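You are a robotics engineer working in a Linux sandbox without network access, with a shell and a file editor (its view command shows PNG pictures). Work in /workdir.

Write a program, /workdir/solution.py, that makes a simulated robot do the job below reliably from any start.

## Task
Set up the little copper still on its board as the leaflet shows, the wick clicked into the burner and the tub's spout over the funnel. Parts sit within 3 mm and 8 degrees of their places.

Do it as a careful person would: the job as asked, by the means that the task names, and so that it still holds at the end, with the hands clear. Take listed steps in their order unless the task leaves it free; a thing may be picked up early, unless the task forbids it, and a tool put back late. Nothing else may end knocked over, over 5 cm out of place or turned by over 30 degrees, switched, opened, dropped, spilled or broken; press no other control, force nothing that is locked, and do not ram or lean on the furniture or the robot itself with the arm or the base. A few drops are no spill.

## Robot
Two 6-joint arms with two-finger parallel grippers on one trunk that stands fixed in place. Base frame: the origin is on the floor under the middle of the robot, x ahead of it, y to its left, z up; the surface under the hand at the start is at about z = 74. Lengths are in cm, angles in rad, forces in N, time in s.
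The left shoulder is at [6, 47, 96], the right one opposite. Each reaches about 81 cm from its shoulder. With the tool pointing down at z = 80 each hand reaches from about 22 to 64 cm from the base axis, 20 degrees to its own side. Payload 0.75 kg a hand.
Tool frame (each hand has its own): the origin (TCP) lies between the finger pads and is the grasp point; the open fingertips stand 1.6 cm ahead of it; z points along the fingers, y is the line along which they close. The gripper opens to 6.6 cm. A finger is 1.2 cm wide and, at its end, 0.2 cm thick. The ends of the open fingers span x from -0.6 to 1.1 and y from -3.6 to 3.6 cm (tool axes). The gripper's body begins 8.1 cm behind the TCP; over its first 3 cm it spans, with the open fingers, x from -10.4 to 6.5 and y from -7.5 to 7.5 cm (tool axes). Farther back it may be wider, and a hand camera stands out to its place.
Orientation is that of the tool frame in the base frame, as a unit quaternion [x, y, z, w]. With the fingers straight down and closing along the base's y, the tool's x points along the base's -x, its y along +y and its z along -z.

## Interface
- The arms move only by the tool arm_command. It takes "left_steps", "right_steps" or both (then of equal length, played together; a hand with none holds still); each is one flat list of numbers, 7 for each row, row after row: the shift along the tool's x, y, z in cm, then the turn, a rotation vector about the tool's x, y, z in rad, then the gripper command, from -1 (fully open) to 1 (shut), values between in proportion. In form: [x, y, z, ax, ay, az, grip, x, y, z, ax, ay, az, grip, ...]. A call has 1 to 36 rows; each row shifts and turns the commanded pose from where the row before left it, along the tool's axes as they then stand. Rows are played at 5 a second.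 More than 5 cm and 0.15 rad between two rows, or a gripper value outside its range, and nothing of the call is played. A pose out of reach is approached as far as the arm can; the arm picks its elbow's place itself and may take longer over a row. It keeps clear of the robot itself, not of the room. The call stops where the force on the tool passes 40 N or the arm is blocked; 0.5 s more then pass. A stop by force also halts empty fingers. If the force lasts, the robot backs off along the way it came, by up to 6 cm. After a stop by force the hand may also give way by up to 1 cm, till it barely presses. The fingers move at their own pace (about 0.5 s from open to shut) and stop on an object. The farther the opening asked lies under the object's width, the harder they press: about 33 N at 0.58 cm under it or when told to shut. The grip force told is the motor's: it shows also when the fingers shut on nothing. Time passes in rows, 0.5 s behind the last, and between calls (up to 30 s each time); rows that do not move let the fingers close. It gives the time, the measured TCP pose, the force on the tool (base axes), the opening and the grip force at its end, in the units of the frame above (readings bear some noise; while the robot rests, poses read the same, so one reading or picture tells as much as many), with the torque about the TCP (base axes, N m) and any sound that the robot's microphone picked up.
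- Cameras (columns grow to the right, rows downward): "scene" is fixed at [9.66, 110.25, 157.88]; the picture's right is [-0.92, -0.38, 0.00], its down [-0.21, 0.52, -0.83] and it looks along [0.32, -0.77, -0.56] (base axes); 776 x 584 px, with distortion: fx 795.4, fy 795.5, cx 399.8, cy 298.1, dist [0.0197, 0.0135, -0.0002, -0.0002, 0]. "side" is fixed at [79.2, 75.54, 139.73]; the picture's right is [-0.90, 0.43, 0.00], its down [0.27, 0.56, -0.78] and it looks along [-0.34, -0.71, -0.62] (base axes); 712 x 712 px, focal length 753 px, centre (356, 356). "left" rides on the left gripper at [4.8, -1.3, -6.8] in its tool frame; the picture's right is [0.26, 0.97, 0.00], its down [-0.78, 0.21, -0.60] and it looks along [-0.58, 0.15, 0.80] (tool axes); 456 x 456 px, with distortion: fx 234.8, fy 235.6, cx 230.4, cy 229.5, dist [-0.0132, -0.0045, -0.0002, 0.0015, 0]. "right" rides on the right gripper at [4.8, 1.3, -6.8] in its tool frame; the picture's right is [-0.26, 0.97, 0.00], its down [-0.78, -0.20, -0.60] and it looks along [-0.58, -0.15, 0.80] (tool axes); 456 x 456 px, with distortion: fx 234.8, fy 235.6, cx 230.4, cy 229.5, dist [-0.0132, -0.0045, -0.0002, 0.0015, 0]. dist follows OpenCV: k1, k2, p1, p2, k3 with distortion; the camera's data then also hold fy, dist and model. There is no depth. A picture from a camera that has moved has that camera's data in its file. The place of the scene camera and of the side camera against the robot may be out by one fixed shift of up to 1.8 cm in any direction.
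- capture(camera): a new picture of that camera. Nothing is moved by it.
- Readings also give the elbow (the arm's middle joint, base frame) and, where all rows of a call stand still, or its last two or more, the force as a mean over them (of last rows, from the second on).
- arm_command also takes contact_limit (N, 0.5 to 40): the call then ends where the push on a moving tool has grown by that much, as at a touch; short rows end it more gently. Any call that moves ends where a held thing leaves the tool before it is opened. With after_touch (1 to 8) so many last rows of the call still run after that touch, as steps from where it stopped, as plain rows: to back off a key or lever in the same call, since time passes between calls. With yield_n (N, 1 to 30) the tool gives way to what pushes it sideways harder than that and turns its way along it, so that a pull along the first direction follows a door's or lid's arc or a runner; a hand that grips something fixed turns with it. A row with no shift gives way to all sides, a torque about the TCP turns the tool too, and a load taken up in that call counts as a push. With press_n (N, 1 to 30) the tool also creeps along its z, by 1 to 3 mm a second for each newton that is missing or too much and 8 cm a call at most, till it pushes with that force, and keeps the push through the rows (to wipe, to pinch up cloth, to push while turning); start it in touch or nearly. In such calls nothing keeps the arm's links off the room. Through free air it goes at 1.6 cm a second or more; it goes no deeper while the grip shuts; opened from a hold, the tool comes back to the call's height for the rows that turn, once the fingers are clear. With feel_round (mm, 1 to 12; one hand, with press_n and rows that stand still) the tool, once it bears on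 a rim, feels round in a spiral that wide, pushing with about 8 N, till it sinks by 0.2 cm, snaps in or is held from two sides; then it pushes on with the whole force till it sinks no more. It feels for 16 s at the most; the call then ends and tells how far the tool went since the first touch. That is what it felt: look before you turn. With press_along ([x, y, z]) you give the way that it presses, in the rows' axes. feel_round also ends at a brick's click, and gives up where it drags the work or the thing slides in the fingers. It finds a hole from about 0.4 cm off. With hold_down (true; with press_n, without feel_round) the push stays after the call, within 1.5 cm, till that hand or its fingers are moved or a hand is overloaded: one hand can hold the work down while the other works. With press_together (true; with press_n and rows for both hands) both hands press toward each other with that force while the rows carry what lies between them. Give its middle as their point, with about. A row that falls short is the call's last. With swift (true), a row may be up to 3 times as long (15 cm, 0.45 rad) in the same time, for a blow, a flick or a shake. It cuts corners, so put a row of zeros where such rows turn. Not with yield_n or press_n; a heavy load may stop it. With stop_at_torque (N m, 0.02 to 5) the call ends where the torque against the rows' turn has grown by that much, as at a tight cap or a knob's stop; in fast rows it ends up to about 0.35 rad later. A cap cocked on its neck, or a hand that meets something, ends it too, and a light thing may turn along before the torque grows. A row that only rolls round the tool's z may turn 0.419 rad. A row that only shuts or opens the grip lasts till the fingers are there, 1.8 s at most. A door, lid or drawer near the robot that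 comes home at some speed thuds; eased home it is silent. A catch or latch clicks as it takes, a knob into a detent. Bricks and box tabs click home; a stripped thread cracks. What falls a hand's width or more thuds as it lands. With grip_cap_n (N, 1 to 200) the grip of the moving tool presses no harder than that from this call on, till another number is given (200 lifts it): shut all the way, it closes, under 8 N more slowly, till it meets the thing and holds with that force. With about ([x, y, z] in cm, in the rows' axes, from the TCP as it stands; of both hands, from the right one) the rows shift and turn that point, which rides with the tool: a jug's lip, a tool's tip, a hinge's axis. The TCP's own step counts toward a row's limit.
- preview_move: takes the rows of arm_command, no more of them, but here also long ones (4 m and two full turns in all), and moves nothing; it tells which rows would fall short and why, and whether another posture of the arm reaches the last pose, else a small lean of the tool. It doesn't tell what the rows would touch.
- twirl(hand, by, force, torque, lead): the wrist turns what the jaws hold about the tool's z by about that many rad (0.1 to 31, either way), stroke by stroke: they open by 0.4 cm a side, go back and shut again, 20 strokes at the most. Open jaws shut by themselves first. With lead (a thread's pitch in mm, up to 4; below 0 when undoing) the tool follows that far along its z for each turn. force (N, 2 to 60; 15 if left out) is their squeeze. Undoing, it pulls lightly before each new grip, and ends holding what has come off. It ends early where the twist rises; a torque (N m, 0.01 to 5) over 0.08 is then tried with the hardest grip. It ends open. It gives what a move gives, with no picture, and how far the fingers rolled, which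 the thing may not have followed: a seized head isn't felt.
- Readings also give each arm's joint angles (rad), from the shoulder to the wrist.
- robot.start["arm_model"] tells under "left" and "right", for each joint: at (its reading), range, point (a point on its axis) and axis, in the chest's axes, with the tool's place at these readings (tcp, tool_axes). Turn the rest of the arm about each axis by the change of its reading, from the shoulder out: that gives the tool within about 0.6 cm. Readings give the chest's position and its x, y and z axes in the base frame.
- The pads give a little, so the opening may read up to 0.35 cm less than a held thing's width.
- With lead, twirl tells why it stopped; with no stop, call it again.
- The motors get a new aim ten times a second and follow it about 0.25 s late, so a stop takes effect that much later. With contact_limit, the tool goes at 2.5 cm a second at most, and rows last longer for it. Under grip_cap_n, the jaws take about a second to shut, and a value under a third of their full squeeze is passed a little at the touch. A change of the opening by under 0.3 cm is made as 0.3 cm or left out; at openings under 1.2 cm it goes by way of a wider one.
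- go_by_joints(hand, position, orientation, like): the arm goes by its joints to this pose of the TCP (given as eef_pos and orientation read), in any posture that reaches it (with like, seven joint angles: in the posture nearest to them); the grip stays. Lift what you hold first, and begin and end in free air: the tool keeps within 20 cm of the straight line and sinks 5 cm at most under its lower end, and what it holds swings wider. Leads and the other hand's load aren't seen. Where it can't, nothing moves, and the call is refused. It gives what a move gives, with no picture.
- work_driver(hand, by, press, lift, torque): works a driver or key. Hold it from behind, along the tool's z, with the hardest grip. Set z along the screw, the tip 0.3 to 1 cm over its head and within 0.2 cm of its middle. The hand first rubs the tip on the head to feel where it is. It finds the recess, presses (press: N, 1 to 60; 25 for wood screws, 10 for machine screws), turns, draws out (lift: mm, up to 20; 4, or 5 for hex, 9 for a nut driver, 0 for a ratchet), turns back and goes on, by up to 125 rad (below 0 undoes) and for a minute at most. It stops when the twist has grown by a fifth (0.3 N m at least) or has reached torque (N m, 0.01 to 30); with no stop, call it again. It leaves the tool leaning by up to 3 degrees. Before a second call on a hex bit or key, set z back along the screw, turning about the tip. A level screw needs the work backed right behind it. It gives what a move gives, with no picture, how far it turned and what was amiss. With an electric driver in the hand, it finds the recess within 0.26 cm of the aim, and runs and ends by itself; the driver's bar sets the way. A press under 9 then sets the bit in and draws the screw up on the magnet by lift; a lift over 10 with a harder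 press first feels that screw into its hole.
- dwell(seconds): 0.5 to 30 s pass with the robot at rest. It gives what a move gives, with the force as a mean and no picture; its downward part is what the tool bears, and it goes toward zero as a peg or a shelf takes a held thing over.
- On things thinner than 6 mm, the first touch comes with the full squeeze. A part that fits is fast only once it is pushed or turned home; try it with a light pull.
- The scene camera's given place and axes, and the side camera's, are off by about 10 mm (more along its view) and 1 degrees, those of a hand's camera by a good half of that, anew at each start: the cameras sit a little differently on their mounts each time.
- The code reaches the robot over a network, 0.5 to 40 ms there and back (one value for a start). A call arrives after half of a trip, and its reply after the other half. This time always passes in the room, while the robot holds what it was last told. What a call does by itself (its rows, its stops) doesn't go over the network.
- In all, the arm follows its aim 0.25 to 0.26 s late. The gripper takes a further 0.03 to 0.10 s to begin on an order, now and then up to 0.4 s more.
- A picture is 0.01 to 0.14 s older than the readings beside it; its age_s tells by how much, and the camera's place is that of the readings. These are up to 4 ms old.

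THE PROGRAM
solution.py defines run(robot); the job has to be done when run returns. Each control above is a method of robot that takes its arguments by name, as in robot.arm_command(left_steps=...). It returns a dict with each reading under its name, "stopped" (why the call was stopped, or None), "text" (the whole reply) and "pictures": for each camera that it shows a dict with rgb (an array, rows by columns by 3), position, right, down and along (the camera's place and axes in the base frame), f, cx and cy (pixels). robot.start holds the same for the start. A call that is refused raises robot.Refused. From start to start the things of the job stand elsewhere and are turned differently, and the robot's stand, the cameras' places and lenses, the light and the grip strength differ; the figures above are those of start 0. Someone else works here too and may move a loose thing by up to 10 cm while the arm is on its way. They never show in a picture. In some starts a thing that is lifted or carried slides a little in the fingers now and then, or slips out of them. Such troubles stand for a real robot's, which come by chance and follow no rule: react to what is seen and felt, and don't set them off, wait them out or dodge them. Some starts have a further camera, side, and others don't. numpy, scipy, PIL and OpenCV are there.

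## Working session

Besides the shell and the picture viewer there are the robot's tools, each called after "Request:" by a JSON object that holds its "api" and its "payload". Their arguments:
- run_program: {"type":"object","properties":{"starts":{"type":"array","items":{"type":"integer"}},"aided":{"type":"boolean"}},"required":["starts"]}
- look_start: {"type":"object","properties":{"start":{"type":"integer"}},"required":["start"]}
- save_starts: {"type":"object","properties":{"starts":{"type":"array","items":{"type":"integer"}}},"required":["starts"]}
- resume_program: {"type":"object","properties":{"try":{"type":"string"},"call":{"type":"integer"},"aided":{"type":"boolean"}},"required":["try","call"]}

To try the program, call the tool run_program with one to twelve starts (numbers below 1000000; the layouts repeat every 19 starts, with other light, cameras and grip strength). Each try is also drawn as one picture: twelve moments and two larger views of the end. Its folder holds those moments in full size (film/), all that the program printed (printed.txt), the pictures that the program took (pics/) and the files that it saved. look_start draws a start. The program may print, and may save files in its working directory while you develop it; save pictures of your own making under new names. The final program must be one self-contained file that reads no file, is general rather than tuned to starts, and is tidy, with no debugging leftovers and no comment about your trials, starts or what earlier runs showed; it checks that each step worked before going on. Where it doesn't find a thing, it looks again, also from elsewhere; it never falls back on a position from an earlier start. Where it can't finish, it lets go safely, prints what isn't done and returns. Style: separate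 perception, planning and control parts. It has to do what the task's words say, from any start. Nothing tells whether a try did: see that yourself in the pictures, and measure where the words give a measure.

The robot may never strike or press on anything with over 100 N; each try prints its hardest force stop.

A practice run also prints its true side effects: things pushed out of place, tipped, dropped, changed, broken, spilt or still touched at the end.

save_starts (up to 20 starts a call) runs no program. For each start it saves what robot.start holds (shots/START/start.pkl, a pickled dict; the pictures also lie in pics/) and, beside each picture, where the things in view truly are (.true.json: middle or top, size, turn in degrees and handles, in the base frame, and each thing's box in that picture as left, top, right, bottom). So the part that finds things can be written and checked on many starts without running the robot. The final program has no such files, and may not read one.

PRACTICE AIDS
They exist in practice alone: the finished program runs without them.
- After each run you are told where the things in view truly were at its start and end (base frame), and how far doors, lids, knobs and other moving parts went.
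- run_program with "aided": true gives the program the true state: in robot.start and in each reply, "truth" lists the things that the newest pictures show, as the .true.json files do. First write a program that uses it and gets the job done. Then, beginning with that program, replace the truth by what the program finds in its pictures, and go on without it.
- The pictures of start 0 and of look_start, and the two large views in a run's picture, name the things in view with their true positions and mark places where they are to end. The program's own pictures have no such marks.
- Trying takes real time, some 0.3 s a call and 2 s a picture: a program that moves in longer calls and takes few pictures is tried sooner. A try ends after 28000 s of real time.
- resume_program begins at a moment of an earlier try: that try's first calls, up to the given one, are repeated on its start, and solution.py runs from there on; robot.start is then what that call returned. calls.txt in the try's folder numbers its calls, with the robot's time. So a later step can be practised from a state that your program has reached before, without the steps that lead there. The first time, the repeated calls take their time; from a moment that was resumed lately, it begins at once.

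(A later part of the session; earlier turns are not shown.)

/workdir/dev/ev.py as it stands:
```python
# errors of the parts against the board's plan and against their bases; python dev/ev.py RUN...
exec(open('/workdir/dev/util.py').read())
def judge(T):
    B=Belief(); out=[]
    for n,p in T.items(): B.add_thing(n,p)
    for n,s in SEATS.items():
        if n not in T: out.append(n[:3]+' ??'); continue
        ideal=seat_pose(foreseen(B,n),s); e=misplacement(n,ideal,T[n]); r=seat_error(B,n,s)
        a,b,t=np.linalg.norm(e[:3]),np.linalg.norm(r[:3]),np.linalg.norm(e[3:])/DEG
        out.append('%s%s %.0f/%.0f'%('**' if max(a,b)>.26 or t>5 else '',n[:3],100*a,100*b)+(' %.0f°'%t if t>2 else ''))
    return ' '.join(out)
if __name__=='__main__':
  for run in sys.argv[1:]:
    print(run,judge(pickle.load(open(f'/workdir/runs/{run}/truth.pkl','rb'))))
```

Request:
{"api": "run_program", "payload": {"starts": [127,112,137,300,301,302,303,305], "aided": true}}

```text
start 127: the program ran to its end; ended at 1035 s after 921 calls; force stops 1, the hardest at 52 N; side effects: none; picture: runs/050_start127/film.png
truly, at the start (base frame, cm): still board middle [49.7, 5.9, 75.5], turned -93.0 degrees; spirit burner middle [35.0, 39.4, 75.3], turned -124.0 degrees; iron trivet middle [45.0, 31.8, 77.1], turned -13.0 degrees; copper boiler middle [58.0, 29.3, 78.4], turned -5.0 degrees; mash sieve middle [60.0, 38.9, 75.6], turned -95.0 degrees; copper helmet middle [68.3, 45.2, 77.3], turned 96.0 degrees; oak pillar middle [62.1, -33.0, 78.3], turned 90.0 degrees; cooling tub middle [58.3, -18.9, 77.9], turned -5.0 degrees; copper coil middle [36.1, -33.9, 78.2], turned -142.0 degrees; swan neck pipe middle [33.5, 7.0, 79.5], turned -91.0 degrees; dial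 thermometer middle [66.8, 12.3, 75.7], turned 166.0 degrees; blue flask middle [39.5, -21.7, 76.8], turned -1.0 degrees; small funnel middle [47.0, -36.0, 75.5], turned -65.0 degrees; wick plug middle [35.7, 31.6, 75.0], turned -95.0 degrees; pipe holder middle [33.6, 10.0, 76.5], turned -91.0 degrees
truly, at the end (base frame, cm): still board middle [49.7, 5.9, 75.5], turned -93.0 degrees; spirit burner middle [50.1, 14.0, 76.7], turned 77.0 degrees; iron trivet middle [50.2, 13.9, 78.5], turned -73.0 degrees; copper boiler middle [50.1, 13.9, 85.4], turned -18.0 degrees; mash sieve middle [50.1, 13.9, 89.9], turned -144.0 degrees; copper helmet middle [50.1, 14.0, 92.3], turned 51.0 degrees; oak pillar middle [49.5, 1.9, 79.6], turned 138.0 degrees; cooling tub middle [49.4, -0.3, 87.1], turned -92.0 degrees; copper coil middle [49.5, 1.9, 88.5], turned -27.0 degrees; swan neck pipe middle [49.8, 7.9, 96.0], turned -93.0 degrees; dial thermometer middle [49.9, 10.2, 100.6], turned -38.0 degrees; blue flask middle [49.0, -5.6, 78.2], turned -11.0 degrees; small funnel middle [49.0, -5.5, 81.4], turned 71.0 degrees; wick plug middle [50.1, 14.0, 78.4], turned 135.0 degrees; pipe holder middle [33.6, 10.3, 76.5], turned -89.0 degrees
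Trying again: the wick is not where it was believed to be
Trying again: the left arm stopped: stopped in row 2 (left hand): the force on the tool passed its limit at 52 N (the readings are from after the stop); the commanded pose is now the measured one
Trying again: no hand can bring the wick to its place
The still is set up.

start 112: the program ran to its end; ended at 451 s after 246 calls; force stops 0; side effects: none; picture: runs/050_start112/film.png
truly, at the start (base frame, cm): still board middle [48.5, 9.4, 75.5], turned -91.0 degrees; spirit burner middle [29.1, 46.4, 75.3], turned -27.0 degrees; iron trivet middle [35.7, 34.2, 77.1], turned -169.0 degrees; copper boiler middle [53.6, 35.5, 78.4], turned 0.0 degrees; mash sieve middle [61.6, 23.7, 75.6], turned -14.0 degrees; copper helmet middle [52.7, 55.1, 77.3], turned -131.0 degrees; oak pillar middle [59.0, -12.2, 78.3], turned 93.0 degrees; cooling tub middle [59.7, -31.9, 77.9], turned 124.0 degrees; copper coil middle [45.4, -26.3, 78.2], turned -151.0 degrees; swan neck pipe middle [30.9, 6.3, 79.5], turned -92.0 degrees; dial thermometer middle [36.2, 23.2, 75.7], turned -13.0 degrees; blue flask middle [28.5, -18.6, 76.8], turned -121.0 degrees; small funnel middle [34.0, -38.9, 75.5], turned -162.0 degrees; wick plug middle [62.3, 9.8, 75.0], turned 62.0 degrees; pipe holder middle [31.0, 9.3, 76.5], turned -92.0 degrees
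truly, at the end (base frame, cm): still board middle [48.5, 9.4, 75.5], turned -91.0 degrees; spirit burner middle [48.6, 17.5, 76.7], turned 126.0 degrees; iron trivet middle [35.7, 34.2, 77.1], turned -169.0 degrees; copper boiler middle [53.6, 35.5, 78.4], turned 0.0 degrees; mash sieve middle [61.6, 23.7, 75.6], turned -14.0 degrees; copper helmet middle [52.7, 55.1, 77.3], turned -131.0 degrees; oak pillar middle [59.0, -12.2, 78.3], turned 93.0 degrees; cooling tub middle [59.7, -31.9, 77.9], turned 124.0 degrees; copper coil middle [45.4, -26.3, 78.2], turned -151.0 degrees; swan neck pipe middle [30.9, 6.3, 79.5], turned -92.0 degrees; dial thermometer middle [36.2, 23.2, 75.7], turned -13.0 degrees; blue flask middle [28.5, -18.6, 76.8], turned -121.0 degrees; small funnel middle [34.0, -38.9, 75.5], turned -162.0 degrees; wick plug middle [37.0, 47.3, 75.0], turned 79.0 degrees; pipe holder middle [31.0, 9.3, 76.5], turned -92.0 degrees
Trying again: the wick is not where it was believed to be
Trying again: the wick is not where it was believed to be
Trying again: the wick is not where it was believed to be
Trying again: the wick is not where it was believed to be
Trying again: the wick is not where it was believed to be
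Trying again: the wick is not where it was believed to be
Trying again: the wick is not where it was believed to be
Trying again: the wick is not where it was believed to be
Trying again: the wick is not where it was believed to be
Not done: wick, trivet, boiler, sieve, helmet, flask, funnel, pillar, tub, coil, pipe, thermometer

start 137: the program ran to its end; ended at 804 s after 784 calls; force stops 0; side effects: none; picture: runs/050_start137/film.png
truly, at the start (base frame, cm): still board middle [52.6, 3.0, 75.5], turned -97.0 degrees; spirit burner middle [43.6, 51.6, 75.3], turned -84.0 degrees; iron trivet middle [43.2, 29.3, 77.1], turned -138.0 degrees; copper boiler middle [59.9, 41.0, 78.4], turned -91.0 degrees; mash sieve middle [34.8, 45.5, 75.6], turned -82.0 degrees; copper helmet middle [54.9, 53.7, 77.3], turned -59.0 degrees; oak pillar middle [55.8, -33.7, 78.3], turned -1.0 degrees; cooling tub middle [33.1, -27.0, 77.9], turned -58.0 degrees; copper coil middle [44.8, -19.2, 78.2], turned -87.0 degrees; swan neck pipe middle [28.6, 0.3, 79.5], turned -90.0 degrees; dial thermometer middle [53.1, 31.7, 75.7], turned 8.0 degrees; blue flask middle [49.0, -37.2, 76.8], turned -2.0 degrees; small funnel middle [36.3, 14.6, 75.5], turned -117.0 degrees; wick plug middle [30.3, 30.3, 75.0], turned -38.0 degrees; pipe holder middle [28.6, 3.4, 76.5], turned -90.0 degrees
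truly, at the end (base frame, cm): still board middle [52.6, 3.0, 75.5], turned -97.0 degrees; spirit burner middle [53.5, 11.0, 76.7], turned 173.0 degrees; iron trivet middle [53.5, 10.9, 78.5], turned -137.0 degrees; copper boiler middle [53.6, 10.9, 85.4], turned -127.0 degrees; mash sieve middle [53.6, 10.8, 89.9], turned 153.0 degrees; copper helmet middle [53.6, 10.8, 92.3], turned -134.0 degrees; oak pillar middle [52.1, -1.0, 79.6], turned 55.0 degrees; cooling tub middle [51.9, -3.0, 87.1], turned -95.0 degrees; copper coil middle [52.1, -1.0, 88.5], turned -136.0 degrees; swan neck pipe middle [52.8, 4.9, 96.0], turned -97.0 degrees; dial thermometer middle [53.0, 7.3, 100.6], turned -77.0 degrees; blue flask middle [51.2, -8.4, 78.2], turned 16.0 degrees; small funnel middle [51.2, -8.3, 81.4], turned -127.0 degrees; wick plug middle [53.5, 11.0, 78.4], turned 91.0 degrees
Trying again: the wick is not where it was believed to be
The still is set up.

start 300: the program ran to its end; ended at 834 s after 765 calls; force stops 0; side effects: none; picture: runs/050_start300/film.png
truly, at the start (base frame, cm): still board middle [46.3, 16.2, 75.5], turned -91.0 degrees; spirit burner middle [38.7, 56.8, 75.3], turned -73.0 degrees; iron trivet middle [44.6, 44.6, 77.1], turned -91.0 degrees; copper boiler middle [57.1, 46.6, 78.4], turned 86.0 degrees; mash sieve middle [34.9, 36.2, 75.6], turned -48.0 degrees; copper helmet middle [54.8, 57.6, 77.3], turned -19.0 degrees; oak pillar middle [47.1, -36.5, 78.3], turned -80.0 degrees; cooling tub middle [52.6, -11.2, 77.9], turned 90.0 degrees; copper coil middle [49.4, -23.4, 78.2], turned -129.0 degrees; swan neck pipe middle [29.0, 10.0, 79.5], turned -97.0 degrees; dial thermometer middle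 [30.8, 48.9, 75.7], turned -18.0 degrees; blue flask middle [40.1, -19.1, 76.8], turned 132.0 degrees; small funnel middle [62.3, 5.3, 75.5], turned 145.0 degrees; wick plug middle [58.7, 25.2, 75.0], turned -117.0 degrees; pipe holder middle [29.4, 13.1, 76.5], turned -97.0 degrees
truly, at the end (base frame, cm): still board middle [46.3, 16.2, 75.5], turned -91.0 degrees; spirit burner middle [46.3, 24.3, 76.7], turned 121.0 degrees; iron trivet middle [46.3, 24.1, 78.5], turned -161.0 degrees; copper boiler middle [46.3, 24.1, 85.4], turned 52.0 degrees; mash sieve middle [46.3, 24.0, 89.9], turned -124.0 degrees; copper helmet middle [46.4, 24.1, 92.3], turned -69.0 degrees; oak pillar middle [46.3, 12.3, 79.6], turned 60.0 degrees; cooling tub middle [46.4, 10.2, 87.1], turned -85.0 degrees; copper coil middle [46.2, 12.1, 88.5], turned -16.0 degrees; swan neck pipe middle [46.3, 18.1, 96.0], turned -92.0 degrees; dial thermometer middle [46.3, 20.5, 100.6], turned -170.0 degrees; blue flask middle [46.0, 4.6, 78.2], turned -110.0 degrees; small funnel middle [45.9, 4.6, 81.4], turned 158.0 degrees; wick plug middle [46.3, 24.3, 78.4], turned 77.0 degrees; pipe holder middle [29.2, 13.1, 76.5], turned -96.0 degrees
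The still is set up.

start 301: the program ran to its end; ended at 1315 s after 1227 calls; force stops 0; side effects: none; picture: runs/050_start301/film.png
truly, at the start (base frame, cm): still board middle [56.6, 9.8, 75.5], turned 116.0 degrees; spirit burner middle [49.4, 48.5, 75.3], turned -119.0 degrees; iron trivet middle [35.4, 35.7, 77.1], turned -172.0 degrees; copper boiler middle [56.8, 35.4, 78.4], turned 86.0 degrees; mash sieve middle [41.2, 54.3, 75.6], turned 139.0 degrees; copper helmet middle [58.6, 55.5, 77.3], turned -107.0 degrees; oak pillar middle [54.5, -35.0, 78.3], turned -109.0 degrees; cooling tub middle [63.8, -17.0, 77.9], turned 111.0 degrees; copper coil middle [43.1, -30.6, 78.2], turned -119.0 degrees; swan neck pipe middle [37.8, 3.4, 79.5], turned -83.0 degrees; dial thermometer middle [38.6, 14.1, 76.5], turned 94.0 degrees; blue flask middle [45.1, -20.5, 76.8], turned -9.0 degrees; small funnel middle [47.8, -12.6, 75.5], turned 135.0 degrees; wick plug middle [68.3, 31.7, 75.0], turned 155.0 degrees; pipe holder middle [37.4, 6.4, 76.5], turned -83.0 degrees
truly, at the end (base frame, cm): still board middle [56.6, 9.8, 75.5], turned 116.0 degrees; spirit burner middle [59.9, 2.6, 76.7], turned -49.0 degrees; iron trivet middle [60.0, 2.6, 78.5], turned 65.0 degrees; copper boiler middle [60.0, 2.6, 85.4], turned -12.0 degrees; mash sieve middle [60.0, 2.5, 89.9], turned -9.0 degrees; copper helmet middle [59.9, 2.6, 92.3], turned 140.0 degrees; oak pillar middle [54.9, 13.4, 79.6], turned -49.0 degrees; cooling tub middle [54.0, 15.3, 87.1], turned 115.0 degrees; copper coil middle [54.8, 13.4, 88.5], turned -111.0 degrees; swan neck pipe middle [57.4, 8.0, 96.0], turned 115.0 degrees; dial thermometer middle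 [58.4, 5.8, 100.6], turned 132.0 degrees; blue flask middle [51.5, 20.2, 78.2], turned 0.0 degrees; small funnel middle [51.5, 20.2, 81.4], turned 113.0 degrees; wick plug middle [59.9, 2.6, 78.4], turned 105.0 degrees; pipe holder middle [37.2, 6.4, 76.5], turned -83.0 degrees
Trying again: the burner is not where it was believed to be
Trying again: the left arm stopped: out of reach
Trying again: the wick is not where it was believed to be
Trying again: the wick is not where it was believed to be
The still is set up.

start 302: the program ran to its end; ended at 829 s after 815 calls; force stops 0; side effects: none; picture: runs/050_start302/film.png
truly, at the start (base frame, cm): still board middle [48.5, 9.4, 75.5], turned -91.0 degrees; spirit burner middle [29.1, 46.4, 75.3], turned -27.0 degrees; iron trivet middle [35.7, 34.2, 77.1], turned -169.0 degrees; copper boiler middle [53.6, 35.5, 78.4], turned 0.0 degrees; mash sieve middle [61.6, 23.7, 75.6], turned -14.0 degrees; copper helmet middle [52.7, 55.1, 77.3], turned -131.0 degrees; oak pillar middle [59.0, -12.2, 78.3], turned 93.0 degrees; cooling tub middle [59.7, -31.9, 77.9], turned 124.0 degrees; copper coil middle [45.4, -26.3, 78.2], turned -151.0 degrees; swan neck pipe middle [30.9, 6.3, 79.5], turned -92.0 degrees; dial thermometer middle [36.2, 23.2, 75.7], turned -13.0 degrees; blue flask middle [28.5, -18.6, 76.8], turned -121.0 degrees; small funnel middle [34.0, -38.9, 75.5], turned -162.0 degrees; wick plug middle [62.3, 9.8, 75.0], turned 62.0 degrees; pipe holder middle [31.0, 9.3, 76.5], turned -92.0 degrees
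truly, at the end (base frame, cm): still board middle [48.5, 9.4, 75.5], turned -91.0 degrees; spirit burner middle [48.5, 17.4, 76.7], turned 157.0 degrees; iron trivet middle [48.5, 17.4, 78.5], turned 180.0 degrees; copper boiler middle [48.6, 17.4, 85.4], turned -25.0 degrees; mash sieve middle [48.7, 17.4, 89.9], turned -1.0 degrees; copper helmet middle [48.6, 17.3, 92.3], turned 171.0 degrees; oak pillar middle [48.4, 5.5, 79.6], turned 131.0 degrees; cooling tub middle [48.5, 3.3, 87.1], turned -90.0 degrees; copper coil middle [48.6, 5.4, 88.5], turned 152.0 degrees; swan neck pipe middle [48.6, 11.4, 96.0], turned -90.0 degrees; dial thermometer middle [48.5, 13.8, 100.6], turned -64.0 degrees; blue flask middle [48.2, -2.1, 78.2], turned -164.0 degrees; small funnel middle [48.2, -2.1, 81.4], turned -176.0 degrees; wick plug middle [48.5, 17.4, 78.4], turned -6.0 degrees; pipe holder middle [30.9, 9.4, 76.5], turned -92.0 degrees
The still is set up.

start 303: the program ran to its end; ended at 901 s after 825 calls; force stops 0; side effects: none; picture: runs/050_start303/film.png
truly, at the start (base frame, cm): still board middle [50.8, 10.3, 75.5], turned -89.0 degrees; spirit burner middle [32.1, 52.5, 75.3], turned -60.0 degrees; iron trivet middle [30.0, 33.7, 77.1], turned 91.0 degrees; copper boiler middle [54.8, 38.9, 78.4], turned -55.0 degrees; mash sieve middle [41.1, 59.2, 75.6], turned -168.0 degrees; copper helmet middle [66.6, 53.0, 77.3], turned -25.0 degrees; oak pillar middle [39.1, -26.9, 78.3], turned -54.0 degrees; cooling tub middle [59.5, -17.1, 77.9], turned 71.0 degrees; copper coil middle [49.3, -42.8, 78.2], turned 58.0 degrees; swan neck pipe middle [30.8, 4.4, 79.5], turned -86.0 degrees; dial thermometer middle [37.7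, 14.1, 75.7], turned -86.0 degrees; blue flask middle [38.5, 0.2, 76.8], turned -118.0 degrees; small funnel middle [42.8, -11.7, 75.5], turned -85.0 degrees; wick plug middle [31.3, 43.9, 75.0], turned 13.0 degrees; pipe holder middle [30.6, 7.5, 76.5], turned -86.0 degrees; leaflet middle [76.6, 18.8, 87.3], turned -82.0 degrees
truly, at the end (base frame, cm): still board middle [50.8, 10.3, 75.5], turned -89.0 degrees; spirit burner middle [50.5, 18.3, 76.7], turned 115.0 degrees; iron trivet middle [50.6, 18.3, 78.5], turned 142.0 degrees; copper boiler middle [50.8, 18.3, 85.4], turned -87.0 degrees; mash sieve middle [50.8, 18.4, 89.9], turned 97.0 degrees; copper helmet middle [50.8, 18.3, 92.3], turned -74.0 degrees; oak pillar middle [50.9, 6.3, 79.6], turned 75.0 degrees; cooling tub middle [50.8, 4.1, 87.1], turned -90.0 degrees; copper coil middle [50.7, 6.2, 88.5], turned -172.0 degrees; swan neck pipe middle [50.8, 12.3, 96.0], turned -90.0 degrees; dial thermometer middle [50.7, 14.8, 100.6], turned -108.0 degrees; blue flask middle [51.1, -1.1, 78.2], turned -124.0 degrees; small funnel middle [51.1, -1.1, 81.4], turned -18.0 degrees; wick plug middle [50.5, 18.3, 78.4], turned 156.0 degrees; pipe holder middle [30.4, 7.5, 76.5], turned -87.0 degrees
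Trying again: the wick is not where it was believed to be
The still is set up.

start 305: the program ran to its end; ended at 954 s after 947 calls; force stops 0; side effects: none; picture: runs/050_start305/film.png
truly, at the start (base frame, cm): still board middle [46.5, 0.9, 75.5], turned -80.0 degrees; spirit burner middle [40.2, 40.0, 75.3], turned 130.0 degrees; iron trivet middle [38.3, 24.7, 77.1], turned -107.0 degrees; copper boiler middle [52.1, 25.5, 78.4], turned -90.0 degrees; mash sieve middle [62.1, 31.5, 75.6], turned -24.0 degrees; copper helmet middle [51.0, 38.5, 77.3], turned 92.0 degrees; oak pillar middle [42.4, -24.8, 78.3], turned 155.0 degrees; cooling tub middle [54.7, -25.8, 77.9], turned 17.0 degrees; copper coil middle [51.8, -40.8, 78.2], turned 129.0 degrees; swan neck pipe middle [31.1, -9.2, 79.5], turned -89.0 degrees; dial thermometer middle [60.7, -0.7, 75.7], turned 30.0 degrees; blue flask middle [33.5, -38.5, 76.8], turned -57.0 degrees; small funnel middle [40.8, -34.2, 75.5], turned 69.0 degrees; wick plug middle [40.0, 32.9, 75.0], turned 158.0 degrees; pipe holder middle [31.1, -6.1, 76.5], turned -89.0 degrees
truly, at the end (base frame, cm): still board middle [46.5, 0.9, 75.5], turned -80.0 degrees; spirit burner middle [45.0, 8.8, 76.7], turned 31.0 degrees; iron trivet middle [45.1, 8.8, 78.5], turned -129.0 degrees; copper boiler middle [45.1, 8.9, 85.4], turned -116.0 degrees; mash sieve middle [44.9, 9.0, 89.9], turned -61.0 degrees; copper helmet middle [44.9, 8.9, 92.3], turned 34.0 degrees; oak pillar middle [47.1, -3.0, 79.6], turned 162.0 degrees; cooling tub middle [47.6, -5.1, 87.1], turned -77.0 degrees; copper coil middle [47.3, -3.0, 88.5], turned -151.0 degrees; swan neck pipe middle [46.1, 3.0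, 96.0], turned -79.0 degrees; dial thermometer middle [45.6, 5.3, 100.6], turned 94.0 degrees; blue flask middle [48.5, -10.4, 78.2], turned -72.0 degrees; small funnel middle [48.5, -10.4, 81.4], turned 70.0 degrees; wick plug middle [45.0, 8.8, 78.4], turned 58.0 degrees; pipe holder middle [31.1, -6.1, 76.5], turned -87.0 degrees
The still is set up.
```

```bash
cd /workdir && python dev/ev.py runs/050_* 2>/dev/null | head -0; python dev/ev.py $(cd runs; ls -d 050_*); cat dev/lg.sh dev/lg2.sh; grep -n "" runs/050_start112/log.txt | cut -c1-210 | sed -n '1,6p;28,75p'
```

```text
050_start112 bur 11/11 **wic 3326/3316 90° **tri 2125/2125 **boi 2003/1880 **sie 2030/1602 **hel 4078/2119 **fla 2581/2581 **fun 3994/2153 **pil 2058/2058 **tub 4200/2289 145° **coi 3348/1716 **pip 2470/2025 **the 2937/1755
050_start127 bur 11/11 wic 13/7 tri 8/8 boi 2/10 sie 2/0 hel 11/10 fla 10/10 fun 16/14 pil 1/1 tub 11/10 coi 2/11 pip 2/5 the 10/10
050_start137 bur 10/10 wic 12/7 tri 9/9 boi 5/10 sie 14/10 hel 14/10 fla 1/1 fun 15/14 pil 3/3 tub 7/9 coi 4/10 pip 10/5 the 15/9
050_start300 bur 17/17 wic 19/7 tri 17/17 boi 17/0 sie 24/10 hel 11/10 fla 14/14 fun 25/14 pil 12/12 **tub 9/8 6° coi 11/19 pip 11/1 the 13/8
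050_start301 bur 21/21 wic 22/7 tri 11/11 boi 11/0 sie 15/10 hel 21/10 fla 9/9 fun 13/10 pil 5/5 tub 4/1 coi 5/9 pip 8/5 the 14/3
050_start302 bur 14/14 wic 16/7 tri 14/14 boi 4/10 sie 6/10 hel 11/10 fla 10/10 fun 14/10 pil 10/10 tub 7/14 coi 17/10 pip 7/5 the 8/10
050_start303 bur 16/16 wic 17/7 tri 6/6 boi 14/20 sie 17/10 hel 14/0 fla 14/14 fun 17/10 pil 3/3 tub 12/14 coi 20/10 pip 4/7 the 11/14
050_start305 bur 11/11 wic 13/7 tri 2/2 boi 12/10 **sie 31/22 hel 24/20 fla 3/3 fun 10/10 pil 10/10 tub 7/6 3° coi 11/18 pip 14/5 the 15/7
# bash dev/lg.sh RUN_startK [from] : compact log
grep -v " L[0-9]" runs/$1/log.txt | grep -v "steer\|lower h\|opening\|park\|take_view\|STATE\|found \[.*\] 10 \|survey\| insert\| release" | cut -c1-${2:-170}
# the story of some parts in a run: bash dev/lg2.sh RUN pattern [width]
grep -E "$2|TROUBLE|INJECT" /workdir/runs/$1/log.txt | grep -v -E "^ *[0-9.]+ c[0-9]+ +(L[0-9]+|steer|lower|opening|push|park|take_view|STATE|insert|release|find_again)" | cut -c1-${3:-150}
1:   1.5 c2  survey <<run_path>.Survey object at 0x7fa6faa563c0>
2:   1.5 c2   park right
3:  19.5 c13   park left
4:  34.4 c24  found ['board'] 10 {'board': (1.1, [48.8, 9.3, 74.0], 0, -91)} 3.6s
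5:  34.4 c24  found ['holder'] 10 {'holder': (1.08, [30.9, 9.4, 74.0], 0, -93)} 4.8s
6:  34.4 c24  found ['leaflet'] 10 {'leaflet': (0.93, [69.1, 5.3, 74.0], 0, -86)} 3.5s
28:  92.8 c40   L4 l burner=87 moved [ 0.   -0.02 -0.  ] |  w6.59
29:  94.2 c42   L5 l burner=85 moved [-0.02  0.    0.  ] |  w6.59
30:  95.9 c43   opening 0.00 -> 4.49
31:  97.9 c45   L6 l burner=88 inhand [ 0.02  0.17 -0.03] |  w4.49
32:  99.4 c46  place burner seat(board )
33: 108.9 c48   take_view right
34: 114.1 c51   L7 rl board=92 moved [ 0.01 -0.03  0.01] | hol94 pip93 boi88 tri82 pil96 coi90 bur90 the79 sie90 wic70 w4.49
35: 114.1 c53   L8 rl burner=92 inhand [ 0.   -0.   -0.01] | hol94 pip91 boa93 boi91 tri82 pil96 coi90 the87 sie90 wic75 w4.49
36: 114.1 c53   insert burner seat(board ) ['right', 'left'] [0.   0.03 0.  ]
37: 116.5 c56    L9 rl burner=87 inhand [ 0.01 -0.   -0.02] | hol94 pip88 boa90 boi86 tri85 pil94 coi95 the82 w4.49
38: 116.5 c56    steer h3.10 lack [-0.06 -0.02  0.11] tilt [-0.8 -0.5 -0. ] doubt 0.02 true [-0.06 -0.07  0.2 ] F [ 3. -1.  3.]
39: 119.1 c60    L10 rl burner=88 inhand [ 0.  0. -0.] | hol94 pip91 boa91 boi88 tri84 pil96 coi92 the79 w4.49
40: 119.1 c60    steer h1.90 lack [-0.05  0.02  0.21] tilt [-0.4 -0.2 -0. ] doubt 0.02 true [-0.06 -0.07  0.3 ] F [1. 0. 3.]
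41: 120.8 c63    L11 rl burner=88 inhand [ 0. -0.  0.] | hol95 pip92 boa91 boi90 tri86 pil96 coi91 the83 w4.49
42: 120.8 c63    steer h1.40 lack [0.02 0.01 0.02] tilt [-0.4 -0.3 -0. ] doubt 0.02 true [ 0.04 -0.07  0.1 ] F [ 3. -0.  2.]
43: 122.9 c66    L12 rl burner=88 inhand [ 0.02 -0.01 -0.  ] | hol94 pip93 boa91 boi89 tri82 pil97 coi94 the84 w4.49
44: 122.9 c66    lower h-0.15 lack [ 0.07  0.01 -0.17] tilt [-0.6 -0.4 -0. ] doubt 0.02 true [ 0.14 -0.07 -0.15] F [-2.  2.  6.]
45: 122.9 c66   release burner seat(board ) ['right', 'left'] <<run_path>.Site object at 0x7fa6fae3e970>
46: 124.8 c67    opening 5.80 -> 5.80
47: 124.8 c69    L13 rl burner=92 moved [ 0.02 -0.01 -0.02] | hol95 pip93 tri84 pil97 coi96 the80 boa91 w5.80
48: 127.8 c72    L14 rl burner=90 moved [ 0.   -0.    0.01] | hol94 pip96 boi87 tri84 pil96 coi94 the82 sie97 boa91 w5.80
49: 129.6 c73    settle burner [ 0.06 -0.01 -0.01 -0.01 -0.19 -0.  ]
50: 129.6 c73  STATE 73 ['burner']
51: 129.6 c73  settle burner [ 0.06 -0.01  0.   -0.   -0.   -0.  ]
52: 129.6 c73  STATE 73 ['wick']
53: 129.6 c73  pick wick col(left [62.39  9.71 76.32] lean30 b-5 rise10.5)
54: 153.4 c75   L15 l wick=83 moved [-0.11  0.3   0.  ] |  w4.30
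55: 154.8 c77   L16 l wick=88 moved [0.04 0.03 0.  ] |  w4.30
56: 156.1 c79   L17 l wick=80 moved [-0.03  0.07  0.  ] |  w4.30
57: 160.8 c84   L18 l wick=79 moved [-0.01 -0.    0.  ] |  w4.30
58: 163.4 c87   L19 l wick=79 moved [-0.   -0.01 -0.  ] |  w4.30
59: 164.6 c89   L20 l wick=78 moved [-0.02  0.01  0.  ] |  w4.30
60: 165.9 c90   opening 0.00 -> 2.51
61: 168.4 c92   L21 l wick=81 inhand [-0.03  0.05 -0.08] |  w2.51
62: 170.3 c93  place wick seat(None [42. 52. 75.])
63: 174.0 c95   L22 l wick=80 inhand [-0.   -0.01  0.01] | boi87 hel95 w2.51
64: 174.0 c95   insert wick seat(None [42. 52. 75.]) ['left'] [0.   0.03 0.  ]
65: 176.0 c97    L23 l wick=78 inhand [-0.  0.  0.] | hel93 w2.51
66: 176.0 c97    steer h2.50 lack [0.11 0.09 0.19] tilt [0.2 0.  0.4] doubt 0.25  F [ 2. -0.  4.]
67: 177.2 c99    L24 l wick=78 inhand [-0.    0.    0.01] | hel93 w2.51
68: 177.2 c99    steer h1.30 lack [ 0.05 -0.03  0.05] tilt [0.2 0.  0.4] doubt 0.25  F [2. 2. 4.]
69: 178.7 c101    L25 l wick=76 inhand [-0.    0.    0.01] | hel89 w2.51
70: 178.7 c101    steer h0.80 lack [-0.   -0.05  0.18] tilt [0.2 0.  0.7] doubt 0.25  F [2. 1. 4.]
71: 180.1 c103    L26 l wick=80 inhand [ 0.01 -0.   -0.01] | hel88 w2.51
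72: 180.1 c103    lower h-0.15 lack [ 0.08 -0.03 -0.04] tilt [0.3 0.  0.8] doubt 0.25  F [2. 1. 7.]
73: 181.3 c105    L27 l wick=79 inhand [ 0.02 -0.02 -0.04] | hel89 w2.49
74: 181.3 c105    lower h-0.46 lack [ 0.04 -0.02 -0.39] tilt [1.2 0.  1.4] doubt 0.25  F [ 1.  1. 11.]
75: 181.3 c105   release wick seat(None [42. 52. 75.]) ['left'] <<run_path>.Site object at 0x7fa6faa44200>
```

```bash
cd /workdir && cat src/k_rig.py src/l_skills.py
```

```text
# =====================================================================================
# Control: both arms with their cameras, moving about and looking
# =====================================================================================

ALIKE = ("thermometer", "sieve", "funnel")


class Rig:
    def __init__(self, robot):
        self.robot, self.belief, self.mounts = robot, Belief(), {}
        self.arms = {side: Arm(robot, side) for side in SIDES}
        self.doubted, self.searches = set(), -1
        for side, arm in self.arms.items():
            self.mounts[side] = inverse(arm.linkage.tool(arm.joints)) @ Picture(side, robot.start["pictures"][side]).told
            self.belief.add_arm(side, arm.joints, self.mounts[side])
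            with self.moving(side):
                arm.restate_aim()

    @contextmanager
    def moving(self, side):
        """Lends out an arm, and tells the belief afterwards where it has got to."""
        try:
            yield self.arms[side]
        finally:
            self.belief.move_arm(side, self.arms[side].joints, self.arms[side].width)

    def held(self, side):
        return next((name for name in self.belief.things() if self.belief.parent[name] == side), None)

    def picture(self, side):
        picture = Picture(side, self.robot.capture(camera=side)["pictures"][side])
        with self.moving(side) as arm:
            arm.refine(picture.told @ inverse(self.mounts[side]))
        picture.arms = {name: (arm.joints, arm.width) for name, arm in self.arms.items()}
        return picture

    def look(self, sides, watched):
        """Updates the belief from these cameras; returns each thing's best score."""
        scores = track(self.belief, [self.picture(side) for side in sides], watched)
        self.doubted = {name for name in self.doubted | set(scores)
                        if scores.get(name, 0) < (SURE if name in self.doubted else 0.5)}
        return scores

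    def glide(self, side, tool, pace=0.5):
        """Moves the tool along a straight line, as far as the arm reaches."""
        linkage, start = self.belief.linkage(side), self.belief.pose(side)
        step = difference(tool, start)
        path = linkage.solve(nudged(start, np.linspace(0, step, int(np.linalg.norm(step) / 2.5) + 2)[1:]))
        path = list(takewhile(lambda joints: linkage.room(joints, eased=True) > -0.03, path))
        if path:
            with self.moving(side) as arm:
                arm.follow(path, pace)

    def rise(self, side, least=0.0):
        """Lifts a hand, and what it holds, straight up out of the things around it."""
        space, tool, width = Space(self.belief, side), self.belief.pose(side), self.arms[side].width
        heights = max(least, CRUISE - space.lowest(self.belief.joints[side][None], width)[0]) + np.arange(10)
        spare = space.clearance(space.linkage.solve(shifted(tool, np.outer(heights, UP))), width)
        height = heights[np.argmax(spare >= min(0.4, spare.max()))]
        if height > 0.8:
            self.glide(side, shifted(tool, height * UP))

    def travel(self, side, postures, opening=None):
        """Goes to the first of these postures; the other arm makes way if it is near any of them."""
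        other = other_side(side)
        self.rise(side)
        if Space(self.belief, side).crowded(postures, self.belief.joints[other]):
            self.park(other)
        try:
            self._route(side, postures[0], opening)
        except NoWay:
            self.park(other)
            self._route(side, postures[0], opening)

    def _route(self, side, goal, opening):
        space = Space(self.belief, side, [self.belief.joints[other_side(side)]])
        with self.moving(side) as arm:
            path = space.route(arm.joints, goal, max(arm.width, opening or 0))
            if opening is not None:
                arm.grip = grip_for(opening)
            arm.follow(path, 0.7)

    def park(self, side):
        linkage = self.arms[side].linkage
        joints = linkage.solve(pose((30, -40 * linkage.sign, 103), tool_axes(0, 0.1)))
        if effort(joints, self.arms[side].joints) > 0.05:
            self.rise(side)
            self._route(side, joints, None)

    def take_view(self, side, target, subjects, **wishes):
        """Brings a free hand's camera to a view of a point; tells whether there is one."""
        busy = [self.belief.joints[other_side(side)], *wishes.pop("busy", [])]
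        joints = None if self.held(side) else plan_view(self.belief, side, target, subjects, busy, **wishes)[1]
        if joints is None:
            return False
        try:
            self.rise(side)
            self._route(side, joints, OPEN)
        except NoWay:
            return False
        return True

    def new_survey(self):
        """Each search gets views of its own."""
        self.searches += 1
        return Survey(self.searches)

    def survey(self, plan, count=5):
        """Pictures of the table from above, by the free hands."""
        pictures = []
        for side in (side for side in SIDES if not self.held(side)):
            self.park(other_side(side))
            for _ in range(count):
                view = plan.next_view(self.belief, side)
                if view:
                    self.travel(side, view[0][None], view[1])
                    pictures.append(self.picture(side))
                    plan.note(self.belief, side)
        return pictures

    def vantages(self, name, distance):
        """Brings a camera to one side of a thing, then to another; yields the hand whose camera is there."""
        target, across, count = self.belief.pose(name)[:3, 3], None, 0
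        sides = sorted(SIDES, key=lambda side: np.linalg.norm(Linkage.nominal(side).base[:3, 3] - target))
        for side in (sides[0], sides[0], sides[1], sides[1]):
            if count < 2 and not self.held(side):
                self.park(other_side(side))
                if self.take_view(side, target, [name], across=across, distance=distance):
                    across, count = target - self.belief.pose((side, "camera"))[:3, 3], count + 1
                    yield side

    def still_there(self, name):
        """Whether a closer look shows a thing about where it is believed to be."""
        return any(self.look([side], [name]).get(name, 0) > 0.6 for side in self.vantages(name, 20))

    def search(self, pictures, names, **options):
        """Looks for things in earlier pictures; returns those that were not found."""
        found = find_things(self.belief, pictures, {name: likely_poses(self.belief, name) for name in names}, **options)
        for side, arm in self.arms.items():
            self.belief.move_arm(side, arm.joints, arm.width)
        self.doubted -= set(found)
        return [name for name in names if name not in found]

    def find_lost(self, names):
        """Finds those of these things again that are in doubt and stand on the table; returns them."""
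        lost = [name for name in names if name in self.doubted and self.belief.parent.get(name) is None]
        for name in lost:
            self.find_again(name)
        return lost

    def find_again(self, name):
        """Looks for a thing where it was last seen, then around there, then all over the table."""
        pictures, plan = [], self.new_survey()
        for distance in (16, 28) if name in self.belief.shape else ():
            pictures += [self.picture(side) for side in self.vantages(name, distance)]
            if pictures and not self.search(pictures, [name], tipped=True, nearby=True):
                return
        for _ in range(2):
            if not self.search(self.survey(plan, 4), [name], tipped=True):
                return
        raise Trouble(f"the {name} is not to be found")

# =====================================================================================
# Control: taking a part, setting it down and pressing the wick home
# =====================================================================================


class Handler:
    SETTLED = (0.07, 0.07, 0.02, 0.004, 0.004, 0.03)
    ON_TABLE = (0.3, 0.3, 0.02, 0.004, 0.004, 0.05)
    HIGH = 0.25
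    # The soft arms drift a little toward the robot's middle as they go down.
    DRIFT = {"left": (0, -0.03, 0), "right": (0, 0.03, 0)}
    # Offsets to try after a miss: along the hand camera's sight, which it judges worst, and across it.
    RETRIES = [(0, 0), (0.15, 0), (-0.15, 0), (0, 0.1), (0, -0.1), (0.3, 0), (-0.3, 0)]

    def __init__(self, rig):
        self.rig, self.belief, self.holds = rig, rig.belief, {}

    def inch(self, side, step, tip=(0, 0, 0), tolerance=0.045):
        with self.rig.moving(side) as arm:
            arm.inch(step, tip, tolerance)

    def slide(self, side, shift):
        with self.rig.moving(side) as arm:
            arm.slide(shift)

    def draw_back(self, side, way=UP):
        self.rig.glide(side, shifted(self.belief.pose(side), HOVER * way), 0.12)

    def set_opening(self, side, opening, force=200.0):
        with self.rig.moving(side) as arm:
            arm.set_opening(opening, force)
        self.belief.loosen((side, "slack"), Belief.SLACK)

    def confirm(self, sides, name, must_show=True):
        """Looks whether a thing, and what it rests on, are where they are believed to be."""
        scores = self.rig.look(sides, [name, self.belief.root(name)])
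        shown = [scores[link] for link in self.belief.chain(name) if link in scores]
        if max(shown, default=not must_show) < SURE:
            self.rig.doubted.add(self.belief.root(name))
        if self.belief.root(name) in self.rig.doubted or scores.get(name, 1) < 0.5:
            raise Trouble(f"the {name} is not where it was believed to be")

    def approach(self, column):
        """Brings the open fingers to about a centimetre over their hold, looking all the way."""
        rig, belief, side, site = self.rig, self.belief, column.side, column.site
        rig.travel(side, column.postures(belief), site.hold.approach_opening)
        for height in ((site.rise + HOVER) / 2, HOVER):
            self.confirm([side], site.name, must_show=False)
            if np.linalg.norm(belief.pose(site.name)[:3, 3] - site.place[:3, 3]) > 1.5:
                raise Trouble(f"the {site.name} has moved")
            rig.glide(side, site.before(column.tool_now(belief), height))
        self.confirm([side], site.name)
        for attempt in range(3):
            step = difference(site.before(column.tool_now(belief), 1.2 - 0.2 * attempt), belief.pose(side))
            if attempt == 0 or np.linalg.norm(step[:2]) > 0.1:
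                self.inch(side, step * np.repeat([1, attempt == 0], 3), tolerance=0.08)
                self.confirm([side], site.name)

    def pick(self, column):
        rig, belief, side, name, hold = self.rig, self.belief, column.side, column.site.name, column.site.hold
        if not upright(belief.pose(name)):
            jolt(belief, name, 0.2)
        self.approach(column)
        for _ in range(3):
            gap = (belief.pose(side) - column.tool_now(belief))[:3, 3] @ column.site.way
            if gap > 0.08:
                self.slide(side, -gap * column.site.way)
                rig.look([side], [name])
        self.set_opening(side, 0, hold.force)
        if not -hold.play < rig.arms[side].width - hold.width < 0.3:
            self.set_opening(side, hold.approach_opening)
            rig.doubted.add(name)
            raise Trouble(f"the fingers did not close on the {name} as they should")
        self.holds[side] = hold
        belief.hand_over(name, side)
        jolt(belief, name, 0.1)
        self.draw_back(side)
        self.check_hold(name, [side], 0.1)
        rig.rise(side, column.site.rise - HOVER)

    def press_wick(self):
        """Pushes on the wick's collar with the fingertips; tells whether it clicked."""
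        column = plan_press(self.belief)
        self.approach(column)
        self.set_opening(column.side, WICK_ASTRIDE.width)
        with self.rig.moving(column.side) as arm:
            clicked = arm.press_until_click()
        self.belief.loosen((column.side, "slack"), Belief.SLACK)
        for name in self.belief.chain("wick"):
            jolt(self.belief, name, 0.05)
        return clicked

    def check_hold(self, name, sides, size):
        """Measures how a part lies in the hand, where it may have slid by about size."""
        belief, side = self.belief, self.belief.parent[name]
        hold, width = self.holds[side], self.rig.arms[side].width
        for size in (size, 0.25) if width > hold.width - hold.play - 0.15 else ():
            jolt(belief, name, size)
            scores = self.rig.look(sides, [name])
            pads = apply(inverse(belief.value[name]), grid([0.19], (-width / 2 - 0.08, width / 2 + 0.08), [1.3]))
            seen = scores.get(name, 0) >= SURE and (name != "tub" or scores.get("spout", 1) > 0.6)
            if seen and distance_to(SHAPES[name], pads).max() < 0.4:
                return
        raise Trouble(f"the {name} has slipped")

    def recover(self, side):
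        """Lifts a hand clear after a trouble; a part that it no longer holds properly is given up."""
        rig, name = self.rig, self.rig.held(side)
        if name:
            try:
                self.check_hold(name, [side], 0.25)
            except Trouble:
                self.give_up(name)
        if not rig.held(side) and rig.arms[side].grip == 1:
            self.set_opening(side, rig.arms[side].width + 1.2)
        rig.rise(side)

    def give_up(self, name):
        """Lowers a part that may still be in the fingers onto a free place by touch, and counts it as lost."""
        rig, belief, side = self.rig, self.belief, self.belief.parent[name]
        hold = self.holds[side]
        if rig.arms[side].width > (hold.wall / 3 or min(hold.radius - 0.3, hold.width - hold.play)):
            with suppress(Trouble):
                column = plan_drop(belief, name, hold, plan_refuge(belief, name, hold, blind=True))
                rig.travel(side, column.postures(belief))
                rig.glide(side, shifted(column.tool, 3 * UP))
            gap = apply(belief.pose(name), part_points(name))[:, 2].min() - TABLE
            with suppress(Trouble), rig.moving(side) as arm:
                arm.slide(-(gap + 0.3) * UP, contact_limit=8)
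        belief.add_thing(name, belief.pose(name), np.ones(6))
        rig.doubted.add(name)

    def place(self, name, seat):
        rig, belief, side = self.rig, self.belief, self.belief.parent[name]
        column = plan_watched_drop(belief, name, self.holds[side], seat)
        rig.travel(side, column.postures(belief))
        sides = [side]
        if seat.base:
            if rig.take_view(other_side(side), **watch_wishes(belief, column, seat)):
                sides.insert(0, other_side(side))
            self.confirm(sides, seat.base)
        self.check_hold(name, sides, 0.1)
        pull = pull_to_plan(belief, name) if seat is SEATS[name] else np.zeros(3)
        for bias in (pull, *np.array(self.RETRIES) @ (column.sight, np.cross(UP, column.sight))):
            if self.insert(name, seat, sides, bias - self.DRIFT[side]):
                return self.release(name, seat, sides, column.site)
        raise Trouble(f"the {name} does not go into its place")

    def lacking(self, name, seat, goal):
        """The shift that would bring a held part to an offset from its seat."""
        return seat_error(self.belief, name, seat)[:3] + goal

    def steer(self, name, seat, sides, goal, turn=False):
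        """Brings a held part to an offset from its seat, through free air, and looks."""
        belief, side = self.belief, self.belief.parent[name]
        step = seat_error(belief, name, seat) + np.r_[goal, 0, 0, 0]
        step[3:] *= turn and np.linalg.norm(step[3:]) > (0.008 if name == "pipe" else 0.015)
        tool = nudged(belief.pose(name), step) @ inverse(belief.value[name])
        if goal[2] > seat.depth + 2:
            self.rig.glide(side, tool)
        else:
            move = difference(tool, belief.pose(side)) * np.repeat([1, step[3:].any()], 3)
            self.inch(side, move, belief.value[name][:3, 3], 0.1 if turn else 0.045)
        jolt(belief, name, 0.02)
        self.rig.look(sides, [name])

    def lower(self, name, seat, sides, goal, caught=False):
        """Lowers a held part toward an offset from its seat, where it may touch, and looks.

        A part that has caught on a rim is led a little past the middle, to make up for the joints' friction.
        """
        belief, side = self.belief, self.belief.parent[name]
        shift = self.lacking(name, seat, goal)
        if caught:
            shift = np.r_[shift[:2] + min(np.linalg.norm(shift[:2]), 0.08) * unit(shift[:2]), 0.6 * shift[2]]
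        self.slide(side, shift if caught or np.linalg.norm(shift[:2]) > 0.12 else shift * UP)
        jolt(belief, name, 0.06)
        belief.loosen((side, "slack"), 0.5 * Belief.SLACK)
        for support in belief.chain(seat.base):
            jolt(belief, support, 0.02)
        self.rig.look(sides, [name])

    def insert(self, name, seat, sides, bias):
        """Lines a part up over its seat and lowers it; tells whether it went in."""
        self.steer(name, seat, sides, bias + (seat.depth + HOVER) * UP, turn=True)
        self.steer(name, seat, sides, bias + (seat.depth + 1.3) * UP, turn=True)
        for tolerance in (0.055, 0.06, 0.065, 0.07, 0.08):
            gap = -self.lacking(name, seat, 0)[2] - seat.depth
            self.steer(name, seat, sides, bias + (seat.depth + (min(gap, 0.8) if gap > 0.45 else 0.8)) * UP)
            if np.linalg.norm(self.lacking(name, seat, bias)[:2]) < (tolerance if seat.base else 0.3):
                break
        if seat.base is None:
            return self.touch_down(name, seat, sides)
        end = seat.early or -0.15
        for height in [*np.arange(seat.depth - 0.5, end + 0.4, -1.5), end]:
            for attempt in range(3):
                self.lower(name, seat, sides, bias + height * UP, caught=attempt > 0)
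                if -self.lacking(name, seat, 0)[2] < max(height, 0) + (0.8 if end < height < seat.depth - 1 else self.HIGH):
                    break
            else:
                return False
        return True

    def touch_down(self, name, seat, sides):
        """Lowers a part onto the table until it sinks no more."""
        self.lower(name, seat, sides, -0.15 * UP)
        for _ in range(5):
            height = -self.lacking(name, seat, 0)[2]
            self.lower(name, seat, sides, (height - 0.35) * UP)
            if height + self.lacking(name, seat, 0)[2] < 0.12:
                return height < 0.8
        return False

    def release(self, name, seat, sides, site):
        belief, side = self.belief, self.belief.parent[name]
        belief.hand_over(name, seat.base)
        self.set_opening(side, self.holds[side].release_opening)
        belief.shake(name, (0.1, 0.1, 0.1 + seat.early / 2, 0.025, 0.025, 0.025))
        self.rig.look(sides, [name])
        self.draw_back(side, site.way)
        jolt(belief, name, 0.05)
        self.confirm(sides, name)
        self.rig.rise(side, site.rise - HOVER)
        self.settle(name, seat)

    def settle(self, name, seat):
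        """Checks that a part sits on its seat, and tells the belief that it rests there."""
        belief, error = self.belief, seat_error(self.belief, name, seat) * (0, 0, not seat.early, 1, 1, 0)
        if not (sits_on(belief, name, seat) if seat.base else np.linalg.norm(error * (1, 1, 1, 3, 3, 3)) < 0.8):
            belief.hand_over(name, None)
            raise Trouble(f"the {name} does not sit in its place")
        belief.add_thing(name, nudged(belief.pose(name), error), self.SETTLED if seat.base else self.ON_TABLE, seat.base)
```

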